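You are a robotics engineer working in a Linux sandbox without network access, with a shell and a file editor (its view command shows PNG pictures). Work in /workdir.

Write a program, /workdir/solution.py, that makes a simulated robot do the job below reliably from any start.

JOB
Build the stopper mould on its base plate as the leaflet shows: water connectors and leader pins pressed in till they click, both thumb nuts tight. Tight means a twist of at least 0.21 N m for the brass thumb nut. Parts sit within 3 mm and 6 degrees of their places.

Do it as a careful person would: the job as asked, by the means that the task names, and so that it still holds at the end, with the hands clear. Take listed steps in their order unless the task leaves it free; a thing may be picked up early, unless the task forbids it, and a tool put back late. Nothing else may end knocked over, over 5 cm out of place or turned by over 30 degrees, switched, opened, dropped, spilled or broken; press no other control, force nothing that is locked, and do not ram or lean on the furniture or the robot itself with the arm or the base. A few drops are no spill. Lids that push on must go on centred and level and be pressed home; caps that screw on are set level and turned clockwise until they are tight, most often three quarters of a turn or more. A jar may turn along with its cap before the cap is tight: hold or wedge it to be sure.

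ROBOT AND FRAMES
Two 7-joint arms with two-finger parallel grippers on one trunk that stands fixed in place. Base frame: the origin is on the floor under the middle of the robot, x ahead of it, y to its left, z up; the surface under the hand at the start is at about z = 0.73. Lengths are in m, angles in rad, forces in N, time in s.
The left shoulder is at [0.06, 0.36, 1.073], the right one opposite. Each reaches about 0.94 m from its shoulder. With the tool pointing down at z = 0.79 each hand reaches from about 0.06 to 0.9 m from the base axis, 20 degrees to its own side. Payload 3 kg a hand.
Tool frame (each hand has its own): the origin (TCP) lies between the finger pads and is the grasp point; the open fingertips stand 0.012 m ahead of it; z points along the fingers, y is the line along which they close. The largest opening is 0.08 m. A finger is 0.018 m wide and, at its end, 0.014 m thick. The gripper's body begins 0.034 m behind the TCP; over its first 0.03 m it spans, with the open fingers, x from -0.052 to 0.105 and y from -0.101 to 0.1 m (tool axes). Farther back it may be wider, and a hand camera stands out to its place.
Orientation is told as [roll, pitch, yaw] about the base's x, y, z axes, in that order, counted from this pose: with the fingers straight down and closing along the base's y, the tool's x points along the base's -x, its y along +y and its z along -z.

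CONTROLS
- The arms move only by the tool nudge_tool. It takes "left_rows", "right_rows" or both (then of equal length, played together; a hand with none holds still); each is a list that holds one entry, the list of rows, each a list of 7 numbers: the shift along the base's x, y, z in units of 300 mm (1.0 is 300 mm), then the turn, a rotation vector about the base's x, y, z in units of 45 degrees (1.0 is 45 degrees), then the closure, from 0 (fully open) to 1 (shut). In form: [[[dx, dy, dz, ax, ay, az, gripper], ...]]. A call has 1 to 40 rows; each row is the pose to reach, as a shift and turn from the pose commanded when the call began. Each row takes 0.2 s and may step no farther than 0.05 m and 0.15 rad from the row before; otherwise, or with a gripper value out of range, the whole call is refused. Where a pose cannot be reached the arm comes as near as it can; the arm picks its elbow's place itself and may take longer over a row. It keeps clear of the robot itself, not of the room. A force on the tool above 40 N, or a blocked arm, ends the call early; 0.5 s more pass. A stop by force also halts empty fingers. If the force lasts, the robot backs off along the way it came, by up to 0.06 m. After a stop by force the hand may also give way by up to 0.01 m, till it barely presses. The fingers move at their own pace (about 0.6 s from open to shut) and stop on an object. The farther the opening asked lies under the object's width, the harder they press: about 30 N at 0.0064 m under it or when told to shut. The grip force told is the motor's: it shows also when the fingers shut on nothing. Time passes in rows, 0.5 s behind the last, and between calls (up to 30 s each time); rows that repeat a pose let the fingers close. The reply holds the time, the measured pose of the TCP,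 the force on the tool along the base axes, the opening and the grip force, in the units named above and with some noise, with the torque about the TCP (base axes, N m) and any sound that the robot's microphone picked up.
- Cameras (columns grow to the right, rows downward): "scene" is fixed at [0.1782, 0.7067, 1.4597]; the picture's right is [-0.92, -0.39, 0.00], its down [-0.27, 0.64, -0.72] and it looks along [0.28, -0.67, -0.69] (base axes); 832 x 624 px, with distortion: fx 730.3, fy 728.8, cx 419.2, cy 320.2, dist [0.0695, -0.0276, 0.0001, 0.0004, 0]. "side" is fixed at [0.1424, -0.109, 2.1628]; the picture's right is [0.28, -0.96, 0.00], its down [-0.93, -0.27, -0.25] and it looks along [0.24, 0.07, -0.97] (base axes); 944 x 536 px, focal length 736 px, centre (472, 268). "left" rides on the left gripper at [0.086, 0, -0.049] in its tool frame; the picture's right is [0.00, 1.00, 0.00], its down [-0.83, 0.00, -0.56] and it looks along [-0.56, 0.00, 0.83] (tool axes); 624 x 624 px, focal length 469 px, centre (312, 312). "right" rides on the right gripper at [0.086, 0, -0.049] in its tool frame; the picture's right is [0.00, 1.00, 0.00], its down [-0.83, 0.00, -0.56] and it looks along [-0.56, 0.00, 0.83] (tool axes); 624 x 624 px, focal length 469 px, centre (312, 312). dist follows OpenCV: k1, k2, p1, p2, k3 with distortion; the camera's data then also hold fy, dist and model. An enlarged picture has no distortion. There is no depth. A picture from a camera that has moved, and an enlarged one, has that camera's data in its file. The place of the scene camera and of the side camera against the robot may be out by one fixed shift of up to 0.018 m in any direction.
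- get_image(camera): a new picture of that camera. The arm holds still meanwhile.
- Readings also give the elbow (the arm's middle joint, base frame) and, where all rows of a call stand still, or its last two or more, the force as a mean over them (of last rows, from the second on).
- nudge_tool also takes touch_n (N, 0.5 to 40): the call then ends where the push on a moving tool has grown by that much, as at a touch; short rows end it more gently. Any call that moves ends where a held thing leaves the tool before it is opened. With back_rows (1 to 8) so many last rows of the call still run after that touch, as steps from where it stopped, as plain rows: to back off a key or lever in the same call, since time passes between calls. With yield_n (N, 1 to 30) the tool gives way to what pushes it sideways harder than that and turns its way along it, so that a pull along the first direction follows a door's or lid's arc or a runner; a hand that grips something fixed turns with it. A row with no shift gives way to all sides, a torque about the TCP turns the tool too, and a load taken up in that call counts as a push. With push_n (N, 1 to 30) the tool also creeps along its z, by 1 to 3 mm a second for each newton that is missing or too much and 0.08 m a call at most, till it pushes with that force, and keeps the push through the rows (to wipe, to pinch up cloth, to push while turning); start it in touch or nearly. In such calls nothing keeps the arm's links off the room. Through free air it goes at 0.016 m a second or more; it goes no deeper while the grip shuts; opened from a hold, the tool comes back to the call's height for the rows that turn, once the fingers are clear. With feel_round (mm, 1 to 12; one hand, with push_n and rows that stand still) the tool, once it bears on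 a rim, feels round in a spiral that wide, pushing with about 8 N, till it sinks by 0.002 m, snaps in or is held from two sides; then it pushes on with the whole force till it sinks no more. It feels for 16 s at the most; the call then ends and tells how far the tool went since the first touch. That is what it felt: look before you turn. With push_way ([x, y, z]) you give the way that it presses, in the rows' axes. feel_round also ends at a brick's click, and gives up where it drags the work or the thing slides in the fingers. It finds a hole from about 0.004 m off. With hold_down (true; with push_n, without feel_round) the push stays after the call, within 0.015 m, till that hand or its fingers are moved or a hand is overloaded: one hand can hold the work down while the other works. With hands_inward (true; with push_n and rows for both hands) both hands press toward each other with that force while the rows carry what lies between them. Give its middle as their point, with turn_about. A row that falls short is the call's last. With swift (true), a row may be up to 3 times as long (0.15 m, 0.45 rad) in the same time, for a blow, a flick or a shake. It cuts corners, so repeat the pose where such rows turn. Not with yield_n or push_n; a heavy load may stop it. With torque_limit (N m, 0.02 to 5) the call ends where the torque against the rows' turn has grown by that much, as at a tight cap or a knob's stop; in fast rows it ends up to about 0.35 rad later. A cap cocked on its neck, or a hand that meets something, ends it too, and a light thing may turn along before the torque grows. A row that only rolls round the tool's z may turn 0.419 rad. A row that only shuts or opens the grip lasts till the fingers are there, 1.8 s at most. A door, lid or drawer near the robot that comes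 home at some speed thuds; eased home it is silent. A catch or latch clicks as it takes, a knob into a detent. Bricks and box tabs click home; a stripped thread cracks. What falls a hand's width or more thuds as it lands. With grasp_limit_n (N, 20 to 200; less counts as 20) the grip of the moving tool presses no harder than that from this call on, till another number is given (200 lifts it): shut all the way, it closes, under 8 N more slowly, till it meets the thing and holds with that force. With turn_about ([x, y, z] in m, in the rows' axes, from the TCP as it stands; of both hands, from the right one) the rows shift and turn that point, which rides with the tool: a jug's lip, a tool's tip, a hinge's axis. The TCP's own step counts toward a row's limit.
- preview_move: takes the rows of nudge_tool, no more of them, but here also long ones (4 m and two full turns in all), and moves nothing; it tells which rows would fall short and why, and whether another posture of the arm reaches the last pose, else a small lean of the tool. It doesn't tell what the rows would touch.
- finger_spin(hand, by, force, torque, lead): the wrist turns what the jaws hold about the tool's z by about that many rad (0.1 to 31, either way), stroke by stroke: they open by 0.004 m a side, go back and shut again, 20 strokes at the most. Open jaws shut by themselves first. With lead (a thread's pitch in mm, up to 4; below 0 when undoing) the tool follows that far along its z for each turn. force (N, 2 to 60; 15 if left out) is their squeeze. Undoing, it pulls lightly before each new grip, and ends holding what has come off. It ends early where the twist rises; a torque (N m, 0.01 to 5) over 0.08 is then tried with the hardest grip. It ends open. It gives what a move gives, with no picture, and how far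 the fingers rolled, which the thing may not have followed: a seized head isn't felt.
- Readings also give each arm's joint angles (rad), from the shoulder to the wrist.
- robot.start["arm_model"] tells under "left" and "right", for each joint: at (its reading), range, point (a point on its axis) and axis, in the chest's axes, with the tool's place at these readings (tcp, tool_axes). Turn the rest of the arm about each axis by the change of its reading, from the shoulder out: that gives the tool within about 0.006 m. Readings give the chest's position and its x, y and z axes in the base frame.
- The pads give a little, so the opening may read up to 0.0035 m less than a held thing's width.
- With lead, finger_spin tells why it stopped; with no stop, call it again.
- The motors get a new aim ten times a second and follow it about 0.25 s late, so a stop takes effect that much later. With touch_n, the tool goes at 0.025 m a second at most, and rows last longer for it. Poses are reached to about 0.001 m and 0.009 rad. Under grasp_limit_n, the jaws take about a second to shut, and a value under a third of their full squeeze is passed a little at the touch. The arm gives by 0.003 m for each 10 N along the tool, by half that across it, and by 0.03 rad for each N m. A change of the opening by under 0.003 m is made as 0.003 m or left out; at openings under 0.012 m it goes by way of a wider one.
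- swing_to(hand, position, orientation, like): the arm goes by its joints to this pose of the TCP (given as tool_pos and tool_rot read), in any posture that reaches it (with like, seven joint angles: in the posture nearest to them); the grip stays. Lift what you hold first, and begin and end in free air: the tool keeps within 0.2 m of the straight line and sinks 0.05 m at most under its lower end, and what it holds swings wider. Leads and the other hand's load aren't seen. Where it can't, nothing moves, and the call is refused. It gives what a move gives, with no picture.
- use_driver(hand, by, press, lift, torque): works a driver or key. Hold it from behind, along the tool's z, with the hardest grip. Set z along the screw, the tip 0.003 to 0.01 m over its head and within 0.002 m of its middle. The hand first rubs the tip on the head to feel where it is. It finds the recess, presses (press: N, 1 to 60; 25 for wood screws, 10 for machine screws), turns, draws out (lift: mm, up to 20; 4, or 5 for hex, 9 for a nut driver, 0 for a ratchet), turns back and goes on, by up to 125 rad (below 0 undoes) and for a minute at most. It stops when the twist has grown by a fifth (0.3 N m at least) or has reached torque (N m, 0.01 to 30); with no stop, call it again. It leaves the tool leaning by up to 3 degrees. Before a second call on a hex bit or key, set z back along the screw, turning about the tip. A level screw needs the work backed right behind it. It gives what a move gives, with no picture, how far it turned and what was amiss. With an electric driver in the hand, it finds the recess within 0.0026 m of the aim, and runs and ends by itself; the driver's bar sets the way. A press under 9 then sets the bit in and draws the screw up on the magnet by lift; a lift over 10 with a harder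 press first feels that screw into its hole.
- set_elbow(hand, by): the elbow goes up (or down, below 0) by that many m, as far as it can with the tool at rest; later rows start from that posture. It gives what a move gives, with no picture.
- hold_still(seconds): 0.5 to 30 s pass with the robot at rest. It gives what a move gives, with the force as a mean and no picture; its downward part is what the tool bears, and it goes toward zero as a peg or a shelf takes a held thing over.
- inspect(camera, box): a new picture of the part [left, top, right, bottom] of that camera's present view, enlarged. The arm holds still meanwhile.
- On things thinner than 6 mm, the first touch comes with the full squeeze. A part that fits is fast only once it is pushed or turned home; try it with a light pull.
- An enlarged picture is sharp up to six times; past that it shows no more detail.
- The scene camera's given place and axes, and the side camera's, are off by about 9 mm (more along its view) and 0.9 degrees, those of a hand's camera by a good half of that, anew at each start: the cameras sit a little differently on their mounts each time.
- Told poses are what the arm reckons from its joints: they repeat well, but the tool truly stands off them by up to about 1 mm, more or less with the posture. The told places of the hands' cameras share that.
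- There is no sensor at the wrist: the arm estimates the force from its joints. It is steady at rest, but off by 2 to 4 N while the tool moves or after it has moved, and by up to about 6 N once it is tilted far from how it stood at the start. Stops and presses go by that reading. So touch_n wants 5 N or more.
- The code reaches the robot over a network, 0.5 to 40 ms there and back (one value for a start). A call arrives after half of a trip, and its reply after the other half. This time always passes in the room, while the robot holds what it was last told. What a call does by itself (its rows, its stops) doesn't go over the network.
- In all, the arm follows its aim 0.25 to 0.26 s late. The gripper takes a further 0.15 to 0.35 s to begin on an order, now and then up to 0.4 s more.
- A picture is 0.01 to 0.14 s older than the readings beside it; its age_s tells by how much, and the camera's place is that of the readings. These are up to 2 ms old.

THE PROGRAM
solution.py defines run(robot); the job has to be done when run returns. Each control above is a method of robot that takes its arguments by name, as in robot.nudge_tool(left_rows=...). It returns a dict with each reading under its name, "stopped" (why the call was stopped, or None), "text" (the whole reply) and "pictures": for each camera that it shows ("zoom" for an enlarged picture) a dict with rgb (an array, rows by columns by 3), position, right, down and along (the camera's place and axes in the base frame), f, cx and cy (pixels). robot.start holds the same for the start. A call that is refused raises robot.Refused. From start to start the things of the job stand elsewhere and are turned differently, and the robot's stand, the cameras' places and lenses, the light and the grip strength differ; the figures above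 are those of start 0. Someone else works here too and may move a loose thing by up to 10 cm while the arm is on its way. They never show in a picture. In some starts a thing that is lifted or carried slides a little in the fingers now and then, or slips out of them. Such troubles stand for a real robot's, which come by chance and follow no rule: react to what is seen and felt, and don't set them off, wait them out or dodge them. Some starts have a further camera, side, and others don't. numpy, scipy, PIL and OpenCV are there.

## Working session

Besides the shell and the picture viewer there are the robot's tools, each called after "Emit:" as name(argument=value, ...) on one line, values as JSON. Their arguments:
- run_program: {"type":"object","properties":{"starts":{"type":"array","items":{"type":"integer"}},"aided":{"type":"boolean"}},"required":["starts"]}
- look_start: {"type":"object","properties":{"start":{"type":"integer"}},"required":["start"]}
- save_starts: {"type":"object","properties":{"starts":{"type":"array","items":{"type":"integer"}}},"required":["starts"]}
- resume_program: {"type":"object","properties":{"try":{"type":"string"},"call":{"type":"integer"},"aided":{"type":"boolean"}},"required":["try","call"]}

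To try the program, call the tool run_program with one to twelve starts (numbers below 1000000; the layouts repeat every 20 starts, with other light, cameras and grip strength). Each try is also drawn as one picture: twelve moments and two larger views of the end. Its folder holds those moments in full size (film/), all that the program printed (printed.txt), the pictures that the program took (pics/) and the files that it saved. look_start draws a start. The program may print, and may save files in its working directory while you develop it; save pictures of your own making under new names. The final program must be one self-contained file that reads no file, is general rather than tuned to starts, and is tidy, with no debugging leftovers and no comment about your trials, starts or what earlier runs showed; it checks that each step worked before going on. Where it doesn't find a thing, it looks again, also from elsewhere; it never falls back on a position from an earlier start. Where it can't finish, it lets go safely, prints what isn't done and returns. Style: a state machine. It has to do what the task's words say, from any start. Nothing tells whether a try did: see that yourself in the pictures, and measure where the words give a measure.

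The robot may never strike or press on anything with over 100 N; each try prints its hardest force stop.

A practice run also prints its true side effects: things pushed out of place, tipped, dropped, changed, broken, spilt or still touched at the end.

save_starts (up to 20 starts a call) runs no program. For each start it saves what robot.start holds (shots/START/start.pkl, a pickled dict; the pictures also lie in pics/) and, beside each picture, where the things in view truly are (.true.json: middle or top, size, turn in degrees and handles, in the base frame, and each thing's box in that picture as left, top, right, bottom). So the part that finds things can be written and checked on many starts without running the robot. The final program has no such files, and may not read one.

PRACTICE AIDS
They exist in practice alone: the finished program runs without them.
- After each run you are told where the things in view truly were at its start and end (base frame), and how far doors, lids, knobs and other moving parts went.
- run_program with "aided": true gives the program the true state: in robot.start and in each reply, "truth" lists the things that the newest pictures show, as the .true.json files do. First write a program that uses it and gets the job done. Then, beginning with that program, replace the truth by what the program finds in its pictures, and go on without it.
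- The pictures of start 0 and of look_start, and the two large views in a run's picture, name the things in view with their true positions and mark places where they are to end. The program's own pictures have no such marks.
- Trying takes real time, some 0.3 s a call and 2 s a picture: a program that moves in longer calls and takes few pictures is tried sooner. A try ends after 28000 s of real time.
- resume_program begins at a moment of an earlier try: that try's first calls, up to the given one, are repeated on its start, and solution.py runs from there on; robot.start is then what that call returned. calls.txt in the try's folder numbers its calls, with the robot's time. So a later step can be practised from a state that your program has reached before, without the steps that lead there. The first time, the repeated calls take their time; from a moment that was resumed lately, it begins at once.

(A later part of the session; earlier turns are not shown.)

```bash
cd /workdir && ls && wc -l src/*.py && cat build.py
```

```text
an1.py
bench.py
build.py
cal.npy
cal1.py
cal2.npy
cal2.py
dev.py
devcal.py
dump.py
dump.txt
ex1.py
ex2.py
ex3.py
ex4.py
mont.py
off.py
pics
rect.py
runs
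shots
solution.py
src
src_v1
start0
t.py
tf.sh
tfind.py
tmap.py
tplan.py
v
vlib.py
xlib.py
    79 src/a_geom.py
   331 src/b_shapes.py
   247 src/c_vision.py
   239 src/d_find.py
   153 src/e_hand.py
   372 src/f_plan.py
   460 src/g_build.py
    70 src/kin.py
   106 src/z_dev.py
  2057 total
"""build.py final | dev [stop=N] [resume=runs/X/state_NNNN_name.pkl] [extra=file]"""
import sys,base64,os,re
mode=sys.argv[1]; o=dict(a.split('=') for a in sys.argv[2:])
src=''.join(open(f'/workdir/src/{f}.py').read() for f in ('a_geom','kin','b_shapes','c_vision','d_find','e_hand','f_plan','g_build'))
if mode=='final':
    src=''.join(l for l in src.splitlines(True) if not l.rstrip().endswith('# DEV'))
else:
    src+=open('/workdir/src/z_dev.py').read()+f"\nSTOP_AT={o.get('stop')}\n"
    if 'resume' in o:
        m=re.search(r'state_(\d+)_(\w+)\.pkl',o['resume'])
        src+=f"RESUME=({base64.b64encode(open(o['resume'],'rb').read())!r},{int(m[1])},{o.get('state',m[2])!r})\n"
    else: src+="RESUME=None\n"
    if 'extra' in o: src+=open(o['extra']).read()
open('/workdir/solution.py','w').write(src); compile(src,'solution.py','exec'); print(len(src.splitlines()),'lines')
```

```bash
cd /workdir && cat src/a_geom.py src/kin.py src/b_shapes.py
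```

```text
"""Builds the stopper mould on its base plate, following the leaflet.

Lengths are in metres unless a name or comment says mm; poses are 4 x 4 matrices.
"""
import itertools
from dataclasses import dataclass, field

import cv2
import numpy as np
from scipy.optimize import least_squares
from scipy.spatial import cKDTree
from scipy.spatial.transform import Rotation

MM = 0.001
DEG = np.pi / 180
X, Y, Z = np.eye(3)


# ---------------------------------------------------------------- geometry

def rotation(vector):
    return cv2.Rodrigues(np.asarray(vector, float))[0]


def rotation_vector(matrix):
    return Rotation.from_matrix(matrix).as_rotvec()


def pose(turn=None, place=(0, 0, 0)):
    result = np.eye(4)
    if turn is not None:
        result[:3, :3] = turn
    result[:3, 3] = place
    return result


def shift(x=0.0, y=0.0, z=0.0):
    return pose(None, (x, y, z))


def spin(axis, angle):
    return pose(rotation(axis * angle))


def inverse(frame):
    return pose(frame[:3, :3].T, -frame[:3, :3].T @ frame[:3, 3])


def carry(frame, points):
    return np.asarray(points) @ frame[:3, :3].T + frame[:3, 3]


def unit(vectors):
    return vectors / (np.linalg.norm(vectors, axis=-1, keepdims=True) + 1e-12)


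def heading(frame, axis=0):
    return np.arctan2(frame[1, axis], frame[0, axis])


def gap(a, b):
    """Distance and angle between two poses."""
    return (np.linalg.norm(a[:3, 3] - b[:3, 3]),
            np.linalg.norm(rotation_vector(a[:3, :3] @ b[:3, :3].T)))


def align(a, b):
    """The smallest rotation that takes direction a to direction b."""
    axis = np.cross(a, b)
    return rotation(unit(axis) * np.arctan2(np.linalg.norm(axis), np.dot(a, b)))


DOWNWARD = pose(np.diag([-1.0, 1.0, -1.0]))


def tool_down(place, yaw=0.0, lean=0.0):
    """The tool pointing down; a positive lean raises its camera."""
    return shift(*place) @ spin(Z, yaw) @ spin(Y, lean) @ DOWNWARD


class Kinematics:
    """One arm's joints, from the model that the robot tells."""

    EASY = np.array([0.3, 0.2, 0.0, 2.0, 0.0, 1.2, -0.8])
    STIFFNESS = np.array([0.25, 0.1, 1.0, 0.1, 0.3, 0.15, 0.05])
    MARGIN = 0.08

    def __init__(self, model, chest):
        self.zero = np.array(model["at"])
        self.low, self.high = np.array(model["range"]).T
        self.points = np.array(model["point"]) + chest
        self.axes = unit(np.array(model["axis"]))
        turn = Rotation.from_matrix(np.array(model["tool_axes"]).T).as_matrix()
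        self.tool = pose(turn, np.array(model["tcp"]) + chest)

    def forward(self, joints):
        """The tool's pose, and each joint's point and axis."""
        turn, place = np.eye(3), np.zeros(3)
        points, axes = np.zeros((7, 3)), np.zeros((7, 3))
        for i, angle in enumerate(joints - self.zero):
            points[i], axes[i] = turn @ self.points[i] + place, turn @ self.axes[i]
            turn = turn @ rotation(self.axes[i] * angle)
            place = points[i] - turn @ self.points[i]
        return pose(turn, place) @ self.tool, points, axes

    def follow(self, goal, joints, relax=0.0):
        """Joint angles near the given ones that reach the goal, or None."""
        low, high = self.low + self.MARGIN, self.high - self.MARGIN
        joints = np.clip(joints, low, high)
        for step in range(40):
            tool, points, axes = self.forward(joints)
            error = np.r_[goal[:3, 3] - tool[:3, 3],
                          0.3 * cv2.Rodrigues(goal[:3, :3] @ tool[:3, :3].T)[0][:, 0]]
            pull = relax * self.STIFFNESS * (self.EASY - joints) * (step < 20)
            if np.linalg.norm(error) < 3e-4 and not pull.any():
                return joints
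            jacobian = np.vstack([np.cross(axes, tool[:3, 3] - points).T, 0.3 * axes.T])
            free = np.ones(7)
            for _ in range(2):
                active = jacobian * free
                change = pull * free + active.T @ np.linalg.solve(
                    active @ active.T + 2e-4 * np.eye(6), error - active @ pull)
                free = free * ((joints + change > low) & (joints + change < high))
                if free.all():
                    break
            joints = np.clip(joints + change * min(1, 0.5 / (np.abs(change).max() + 1e-9)), low, high)
        return None

    def strain(self, joints):
        """How far a posture is from an easy one, and how near the joints' ends."""
        room = np.minimum(joints - self.low, self.high - joints)
        return (self.STIFFNESS @ (joints - self.EASY) ** 2
                + 8 * np.sum(np.maximum(0.4 - room, 0) ** 2) + 3 * max(0.9 - joints[3], 0))

    def solve(self, goal):
        """The easiest posture that reaches the goal, or None."""
        offset = goal[:2, 3] - self.points[0, :2]
        swing = np.arctan2(offset[1], offset[0]) * self.axes[0, 2]
        found = []
        for forearm in (0.0,) if goal[2, 2] < -0.9 else (0.0, 1.2, -1.2):
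            seed = np.array([swing, 0.3, 0.0, 2.0, forearm, 1.2, -0.8])
            tool, _, axes = self.forward(seed)
            rest = tool[:3, :3].T @ align(goal[:3, 2], tool[:3, 2]) @ goal[:3, 0]
            seed[6] += np.arctan2(rest[1], rest[0]) * np.sign(axes[6] @ tool[:3, 2])
            joints = self.follow(goal, seed, relax=0.5)
            if joints is not None:
                found.append(joints)
        return min(found, key=self.strain, default=None)


# ---------------------------------------------------------------- shapes

def circle(centre, radius, spacing):
    """Points and tangents of a level circle."""
    count = 4 * max(3, int(np.pi / 2 * radius / spacing))
    angles = np.arange(count) * 2 * np.pi / count
    outward = np.c_[np.cos(angles), np.sin(angles), np.zeros(count)]
    return np.hstack([centre + radius * outward, np.cross(Z, outward)])


def line(a, b, spacing):
    """Points and tangents of a straight edge."""
    a, b = np.asarray(a, float), np.asarray(b, float)
    count = max(1, int(np.linalg.norm(b - a) / spacing))
    along = (np.arange(count)[:, None] + 0.5) / count
    return np.hstack([a + (b - a) * along, np.tile(unit(b - a), (count, 1))])


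def trace(polygon, spacing):
    """Evenly spaced points round a polygon."""
    closed = np.vstack([polygon, polygon[:1]])
    way = np.r_[0, np.cumsum(np.linalg.norm(np.diff(closed, axis=0), axis=1))]
    stops = np.linspace(0, way[-1], int(np.clip(way[-1] / spacing, 12, 400)), endpoint=False)
    return np.stack([np.interp(stops, way, values) for values in closed.T], axis=1)


class Turned:
    """A body of revolution about z. The profile lists (height, radius) in mm."""

    SPACING = 1.2 * MM

    def __init__(self, profile, bore=0.0, reversible=False):
        self.profile = np.array(profile, float) * MM
        self.bore, self.reversible = bore * MM, reversible
        self.height, radius = self.profile.max(axis=0)
        self.half = np.array([radius, radius, self.height / 2])
        self.walls = np.array([[*a, *b] for a, b in itertools.pairwise(self.profile) if b[0] > a[0]])
        steps = [point for i, point in enumerate(self.profile) if i in (0, len(profile) - 1)
                 or point[0] in (self.profile[i - 1, 0], self.profile[i + 1, 0])]
        self.rims = np.vstack([circle(Z * h, r, self.SPACING) for h, r in steps])
        self.mouths = [circle(Z * h, self.bore, self.SPACING) for h in (0, self.height)]

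    def radius_at(self, height):
        return np.interp(height, *self.profile.T, left=0, right=0)

    def corners(self, margin):
        """Points that span the body, grown by a margin."""
        return np.vstack([circle(Z * (h + margin * (2 * h / self.height - 1)), r + margin, 4 * MM)[:, :3]
                          for h, r in self.profile])

    def surface(self):
        """Points all over the body, for keeping clear of it."""
        heights = np.linspace(0, self.height, int(self.height / (4 * MM)) + 2)
        rings = (*self.profile, *zip(heights, self.radius_at(heights)))
        return np.vstack([circle(Z * h, r, 2 * MM)[:, :3] for h, r in rings])

    def edges(self, eye):
        """The edges that show from a point, as rows of point and tangent."""
        distance = np.hypot(*eye[:2]) + 1e-9
        toward = np.array([*eye[:2] / distance, 0])
        across = np.cross(Z, toward)
        found = [self.rims]
        for h0, r0, h1, r1 in self.walls:
            cosine = (r0 + (r1 - r0) / (h1 - h0) * (eye[2] - h0)) / distance
            for side in (1, -1) if abs(cosine) < 0.9 else ():
                outward = cosine * toward + side * np.sqrt(1 - cosine ** 2) * across
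                found.append(line(Z * h0 + r0 * outward, Z * h1 + r1 * outward, self.SPACING))
        if self.bore and not 0 < eye[2] < self.height:
            found.append(self.mouths[int(eye[2] > 0)])
        found = np.vstack(found)
        mouth = np.hypot(found[:, 0], found[:, 1]) < self.bore + 1e-6
        return found[mouth | ~self.hides(found[:, :3], eye)]

    def hides(self, points, eye):
        """Which points lie behind the body, seen from the eye."""
        ray = (eye - points)[:, None]
        start = points[:, None]
        h0, r0, h1, r1 = self.walls.T
        ends = (np.stack([h0 + 0.2 * MM, h1 - 0.2 * MM])[:, None] - start[..., 2]) / (ray[..., 2] + 1e-12)
        first, last = np.maximum(ends.min(0), 0), np.minimum(ends.max(0), 1)
        nearest = -np.sum(start[..., :2] * ray[..., :2], -1) / (np.sum(ray[..., :2] ** 2, -1) + 1e-12)
        at = start + ray * np.clip(nearest, first, last)[..., None]
        radius = r0 + (r1 - r0) * (at[..., 2] - h0) / (h1 - h0)
        return np.any((first < last) & (np.hypot(at[..., 0], at[..., 1]) < radius - 0.25 * MM), axis=1)

    def skin(self, eye, low, high):
        """Points of the surface between two heights that face the eye."""
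        heights, angles = np.meshgrid(np.linspace(low, high, 7)[1:-1], np.arange(12) * np.pi / 6)
        outward = np.c_[np.cos(angles.ravel()), np.sin(angles.ravel()), np.zeros(angles.size)]
        points = outward * self.radius_at(heights.ravel())[:, None] + Z * heights.ravel()[:, None]
        found = [points[np.sum(unit(eye - points) * outward, axis=1) > 0.3]]
        for end, facing in ((0, eye[2] < 0), (-1, eye[2] > self.height)):
            h, r = self.profile[end]
            if facing and low <= h <= high:
                found.append(circle(Z * h, (r + self.bore) / 2, 2 * MM)[:, :3])
        found = np.vstack(found)
        return found[~self.hides(found, eye)]

    def attitudes(self):
        """The ways in which it can rest on a level surface."""
        result = {"upright": pose()}
        if not self.reversible:
            result["inverted"] = shift(z=self.height) @ spin(X, np.pi)
        h, r = self.profile.T
        ahead = h > self.height / 2
        slope = max(np.min((r[i] - r[~ahead]) / (h[i] - h[~ahead])) for i in np.flatnonzero(ahead))
        lying = spin(Y, np.pi / 2 - np.arctan(slope)) @ shift(z=-self.height / 2)
        result["lying"] = shift(z=-carry(lying, np.c_[r, 0 * r, h])[:, 2].min()) @ lying
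        return result

    def resting_up(self, up):
        """Which way is up, in its own axes, once it has sunk into the attitude nearest to this one."""
        rise = min((1, -1, self.attitudes()["lying"][2, 2]), key=lambda z: abs(np.arcsin(z) - np.arcsin(0.999 * up[2])))
        return unit(up * [1, 1, 0]) * np.sqrt(1 - rise ** 2) + Z * rise


class Block:
    """A box standing on z = 0 with holes along x, given as (x, radius of the rim) in mm."""

    SPACING = 2.5 * MM

    def __init__(self, size, holes=(), blind=(), floors=()):
        self.half = np.array(size) * MM / 2
        self.height, self.reversible = 2 * self.half[2], not blind and not floors
        self.holes = [(s * x * MM, r * MM) for x, r in (*holes, *blind) for s in ((1, -1) if x else (1,))]
        through = [(s * x * MM, r * MM) for x, r in (*holes, *floors) for s in ((1, -1) if x else (1,))]
        self.mouths = [np.vstack([np.zeros((0, 6))] + [circle([x, 0, z], r, 2 * MM) for x, r in found])
                       for z, found in ((0, through), (self.height, self.holes))]
        self.sides = []
        for along, a, b in ((0, 1, 2), (1, 0, 2), (2, 0, 1)):
            for sa, sb in itertools.product((1, -1), repeat=2):
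                na, nb = np.eye(3)[a] * sa, np.eye(3)[b] * sb
                middle = (na + nb + Z) * self.half
                reach = np.eye(3)[along] * self.half
                self.sides.append((middle, na, nb, line(middle - reach, middle + reach, self.SPACING)))

    def corners(self, margin):
        return np.array(list(itertools.product((1, -1), repeat=3))) * (self.half + margin) + Z * self.half

    def surface(self):
        grid = np.stack(np.meshgrid(*(np.linspace(-1, 1, int(h / (3 * MM)) + 2) for h in self.half)), -1)
        rim = trace(np.array([(1, 1, 2), (1, -1, 2), (-1, -1, 2), (-1, 1, 2)]) * self.half, 1.5 * MM)
        return np.vstack([(grid[np.abs(grid).max(axis=-1) == 1] + Z) * self.half, rim])

    def edges(self, eye):
        found = [edge for middle, na, nb, edge in self.sides
                 if max(unit(eye - middle) @ na, unit(eye - middle) @ nb) > 0.08]
        if not 0 < eye[2] < self.height:
            found.append(self.mouths[int(eye[2] > 0)])
        return np.vstack([np.zeros((0, 6))] + found)

    def hides(self, points, eye):
        half = self.half - 0.3 * MM
        ends = (np.stack([-half, half])[:, None] + Z * self.half - points) / (eye - points + 1e-12)
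        return np.maximum(ends.min(0).max(1), 0) < np.minimum(ends.max(0).min(1), 1)

    def skin(self, eye, low, high):
        grid = np.array(list(itertools.product(np.linspace(-0.85, 0.85, 8), (-0.7, 0.7))))
        found = []
        for axis, sign in itertools.product(range(3), (1, -1)):
            points = (np.insert(grid, axis, sign, axis=1) + Z) * self.half
            if unit(eye - points.mean(axis=0))[axis] * sign > 0.4:
                found.append(points)
        return np.vstack([np.zeros((0, 3))] + found)

    def attitudes(self):
        result = {"upright": pose()}
        if not self.reversible:
            result["inverted"] = shift(z=self.height) @ spin(X, np.pi)
        if self.half[2] > 0.4 * self.half.max():
            result["lying"] = shift(z=self.half[0]) @ spin(Y, np.pi / 2) @ shift(z=-self.half[2])
            result["sideways"] = shift(z=self.half[1]) @ spin(X, np.pi / 2) @ shift(z=-self.half[2])
        return result

    def resting_up(self, up):
        return np.sign(up) * (np.abs(up) == np.abs(up).max())


class Assembly:
    """The base plate with its posts, and the parts on it as (shape, pose). The origin is on the plate's
    face, midway between the posts; x runs along them toward the IN port, y toward the ports."""

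    PORTS = np.array([[34, 58, 0], [-34, 58, 0]]) * MM
    SLAB = (Block((244, 122, 16)), shift(0, 17 * MM, -16 * MM))
    POSTS = [(shape, shift(x=side * x * MM)) for side in (1, -1) for x, shape in (
        (86, Turned([(0, 5), (101, 5), (102, 4)])), (50, Turned([(0, 6), (48.5, 6), (50, 4.5)])))]

    def __init__(self, parts=()):
        self.members = [self.SLAB, *self.POSTS, *parts]

    def edges(self, eye):
        found = [circle(port, 13 * MM, 1.5 * MM) for port in self.PORTS]
        for shape, frame in self.members:
            edges = shape.edges(carry(inverse(frame), eye))[::1 if isinstance(shape, Block) else 2]
            found.append(np.hstack([carry(frame, edges[:, :3]), edges[:, 3:] @ frame[:3, :3].T]))
        found = np.vstack(found)
        found = found[found[:, 2] > -1e-6]
        return found[~self.hides(found[:, :3], eye)]

    def hides(self, points, eye):
        return np.any([shape.hides(carry(inverse(frame), points), carry(inverse(frame), eye))
                       for shape, frame in self.members], axis=0)

    def surface(self):
        return np.vstack([carry(frame, shape.surface()) for shape, frame in self.members])


@dataclass(frozen=True, eq=False)
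class Kind:
    """A kind of thing. Its paint lists (colour, lowest height, highest height), and
    the fingertips go as far as 'grip' under its top; all in mm."""

    name: str
    shape: object
    paint: tuple = ()
    grip: float = 0.0
    count: int = 1
    rests: str = "upright"


CONNECTOR = Turned([(0, 3.9), (1.1, 5), (12, 5), (12, 8.3), (12.7, 8.8), (27.3, 8.8), (28, 8.3), (28, 4.5),
                    (32.8, 4.5), (33.8, 3.5), (35, 3.5), (36, 4.5), (40.5, 4.5), (41, 4)])
BLUE_CONNECTOR, RED_CONNECTOR = (
    Kind(f"{colour} connector", CONNECTOR, ((colour, 12, 28), ("brass", 1, 12), ("brass", 28, 40)), 12, 1, "lying")
    for colour in ("blue", "red"))
EJECTOR_PLATE = Kind("black ejector plate", Block((128, 56, 14), [(50, 7.6)], [(0, 8.3), (26, 8.3)]),
                     (("black", 0, 14),), 10)
EJECTOR_PIN = Kind("ejector pin", Turned([(0, 7), (6, 7), (6, 4), (87, 4), (88, 3)]), (("steel", 12, 88),), 18, 3)
RETAINER_PLATE = Kind("red retainer plate", Block((128, 56, 10), [(0, 5.9), (26, 5.9), (50, 7.6)]),
                      (("red", 0, 10),), 8)
SPRING = Kind("return spring", Turned([(0, 12.5), (2.5, 12.5), (2.5, 11.3), (22, 11.3), (22, 12.5), (24.5, 12.5)],
                                      6.5, True), (("yellow", 0, 24.5),), 9, 2)
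RISER = Kind("riser block", Block((40, 56, 50), [(0, 7)]), (("green", 0, 50),), 13, 2)
CORE_PLATE = Kind("silver core plate", Block((212, 56, 18), [(86, 6.8)], [(0, 11.9), (26, 11.9), (50, 7.2)],
                                             [(0, 5.7), (26, 5.7)]), (("steel", 0, 18),), 14)
LEADER_PIN = Kind("leader pin", Turned([(0, 4.8), (1.2, 6), (13, 6), (13, 8), (21.6, 8), (21.6, 7.6), (22.7, 6),
                                        (37, 6), (41, 4)]), (("jet", 0, 41),), 16, 2, "lying")
CORE = Kind("copper core", Turned([(0, 11), (6, 11), (6, 8.6), (32.5, 7.7), (34, 6.3)], 4.3),
            (("copper", 0, 34),), 16, 3)
CLAMP_PLATE = Kind("blue clamp plate", Block((212, 56, 10), [(0, 10.1), (26, 10.1), (50, 9.7), (86, 6.8)]),
                   (("blue", 0, 10),), 8)
NUT = Kind("thumb nut", Turned([(0, 9), (12, 9), (15, 13.8), (27, 13.8), (28, 13)], 5.6), (("brass", 0, 28),), 9, 2)
PIN_RACK = Kind("pin rack", Block((124, 34, 16), blind=[(0, 8.3), (45, 8.3)]), (("cream", 0, 16),))
LONG_RACK = Kind("long rack", Block((178, 34, 16), blind=[(24, 6.6), (72, 6.6)]), (("cream", 0, 16),))
BASE_PLATE = Kind("base plate", Assembly.SLAB[0])
PIN_POCKETS = [shift(x * MM, 0, 5 * MM) for x in (-45, 0, 45)]


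@dataclass(frozen=True)
class Step:
    """One part's place on the base plate, and the height at which its foot meets what guides it; in mm."""

    kind: Kind
    x: float
    y: float
    z: float
    mouth: float
    finish: str = "lay"

    @property
    def place(self):
        return shift(self.x * MM, self.y * MM, self.z * MM)


STEPS = (
    Step(BLUE_CONNECTOR, 34, 58, -12, 0, "press"),
    Step(RED_CONNECTOR, -34, 58, -12, 0, "press"),
    Step(EJECTOR_PLATE, 0, 0, 0, 50),
    *(Step(EJECTOR_PIN, x, 0, 8, 14) for x in (0, 26, -26)),
    Step(RETAINER_PLATE, 0, 0, 14, 96),
    *(Step(SPRING, x, 0, 24, 50) for x in (50, -50)),
    *(Step(RISER, x, 0, 0, 102) for x in (86, -86)),
    Step(CORE_PLATE, 0, 0, 50, 102),
    *(Step(LEADER_PIN, x, 0, 55, 68, "press") for x in (50, -50)),
    *(Step(CORE, x, 0, 62, 96) for x in (0, 26, -26)),
    Step(CLAMP_PLATE, 0, 0, 68, 102),
    *(Step(NUT, x, 0, 78, 102, "screw") for x in (86, -86)),
)
PARTS = tuple(dict.fromkeys(step.kind for step in STEPS))


@dataclass(eq=False)
class Thing:
    """One thing on the bench, and how well the pictures bore it out."""

    kind: Kind
    frame: np.ndarray
    score: float = 0.0

    @property
    def middle(self):
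        return carry(self.frame, Z * self.kind.shape.half)

    @property
    def top(self):
        return carry(self.frame, self.kind.shape.corners(0))[:, 2].max()

    @property
    def up(self):
        return self.kind.shape.resting_up(self.frame[2, :3])

    @property
    def lies(self):
        return abs(self.up[2]) < 0.9

    @property
    def stands(self):
        return self.up[2] >= 0.9

    @property
    def has_heading(self):
        return self.lies or isinstance(self.kind.shape, Block)

    def turned(self, turn):
        """The thing after a rotation about its middle."""
        return Thing(self.kind, pose(turn, self.middle) @ shift(*-self.middle) @ self.frame)

    def straightened(self):
        """The thing as it would rest if nothing tilted it."""
        return self.turned(align(self.frame[:3, :3] @ self.up, Z))

    def footprint(self, margin=0.0):
        """The outline seen from above, as a convex polygon."""
        corners = carry(self.frame, self.kind.shape.corners(margin))
        return cv2.convexHull(corners[:, :2].astype(np.float32))[:, 0]

    def encloses(self, points, margin):
        half = self.kind.shape.half
        return np.all(np.abs(carry(inverse(self.frame), points) - Z * half) < half + margin, axis=-1)
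```

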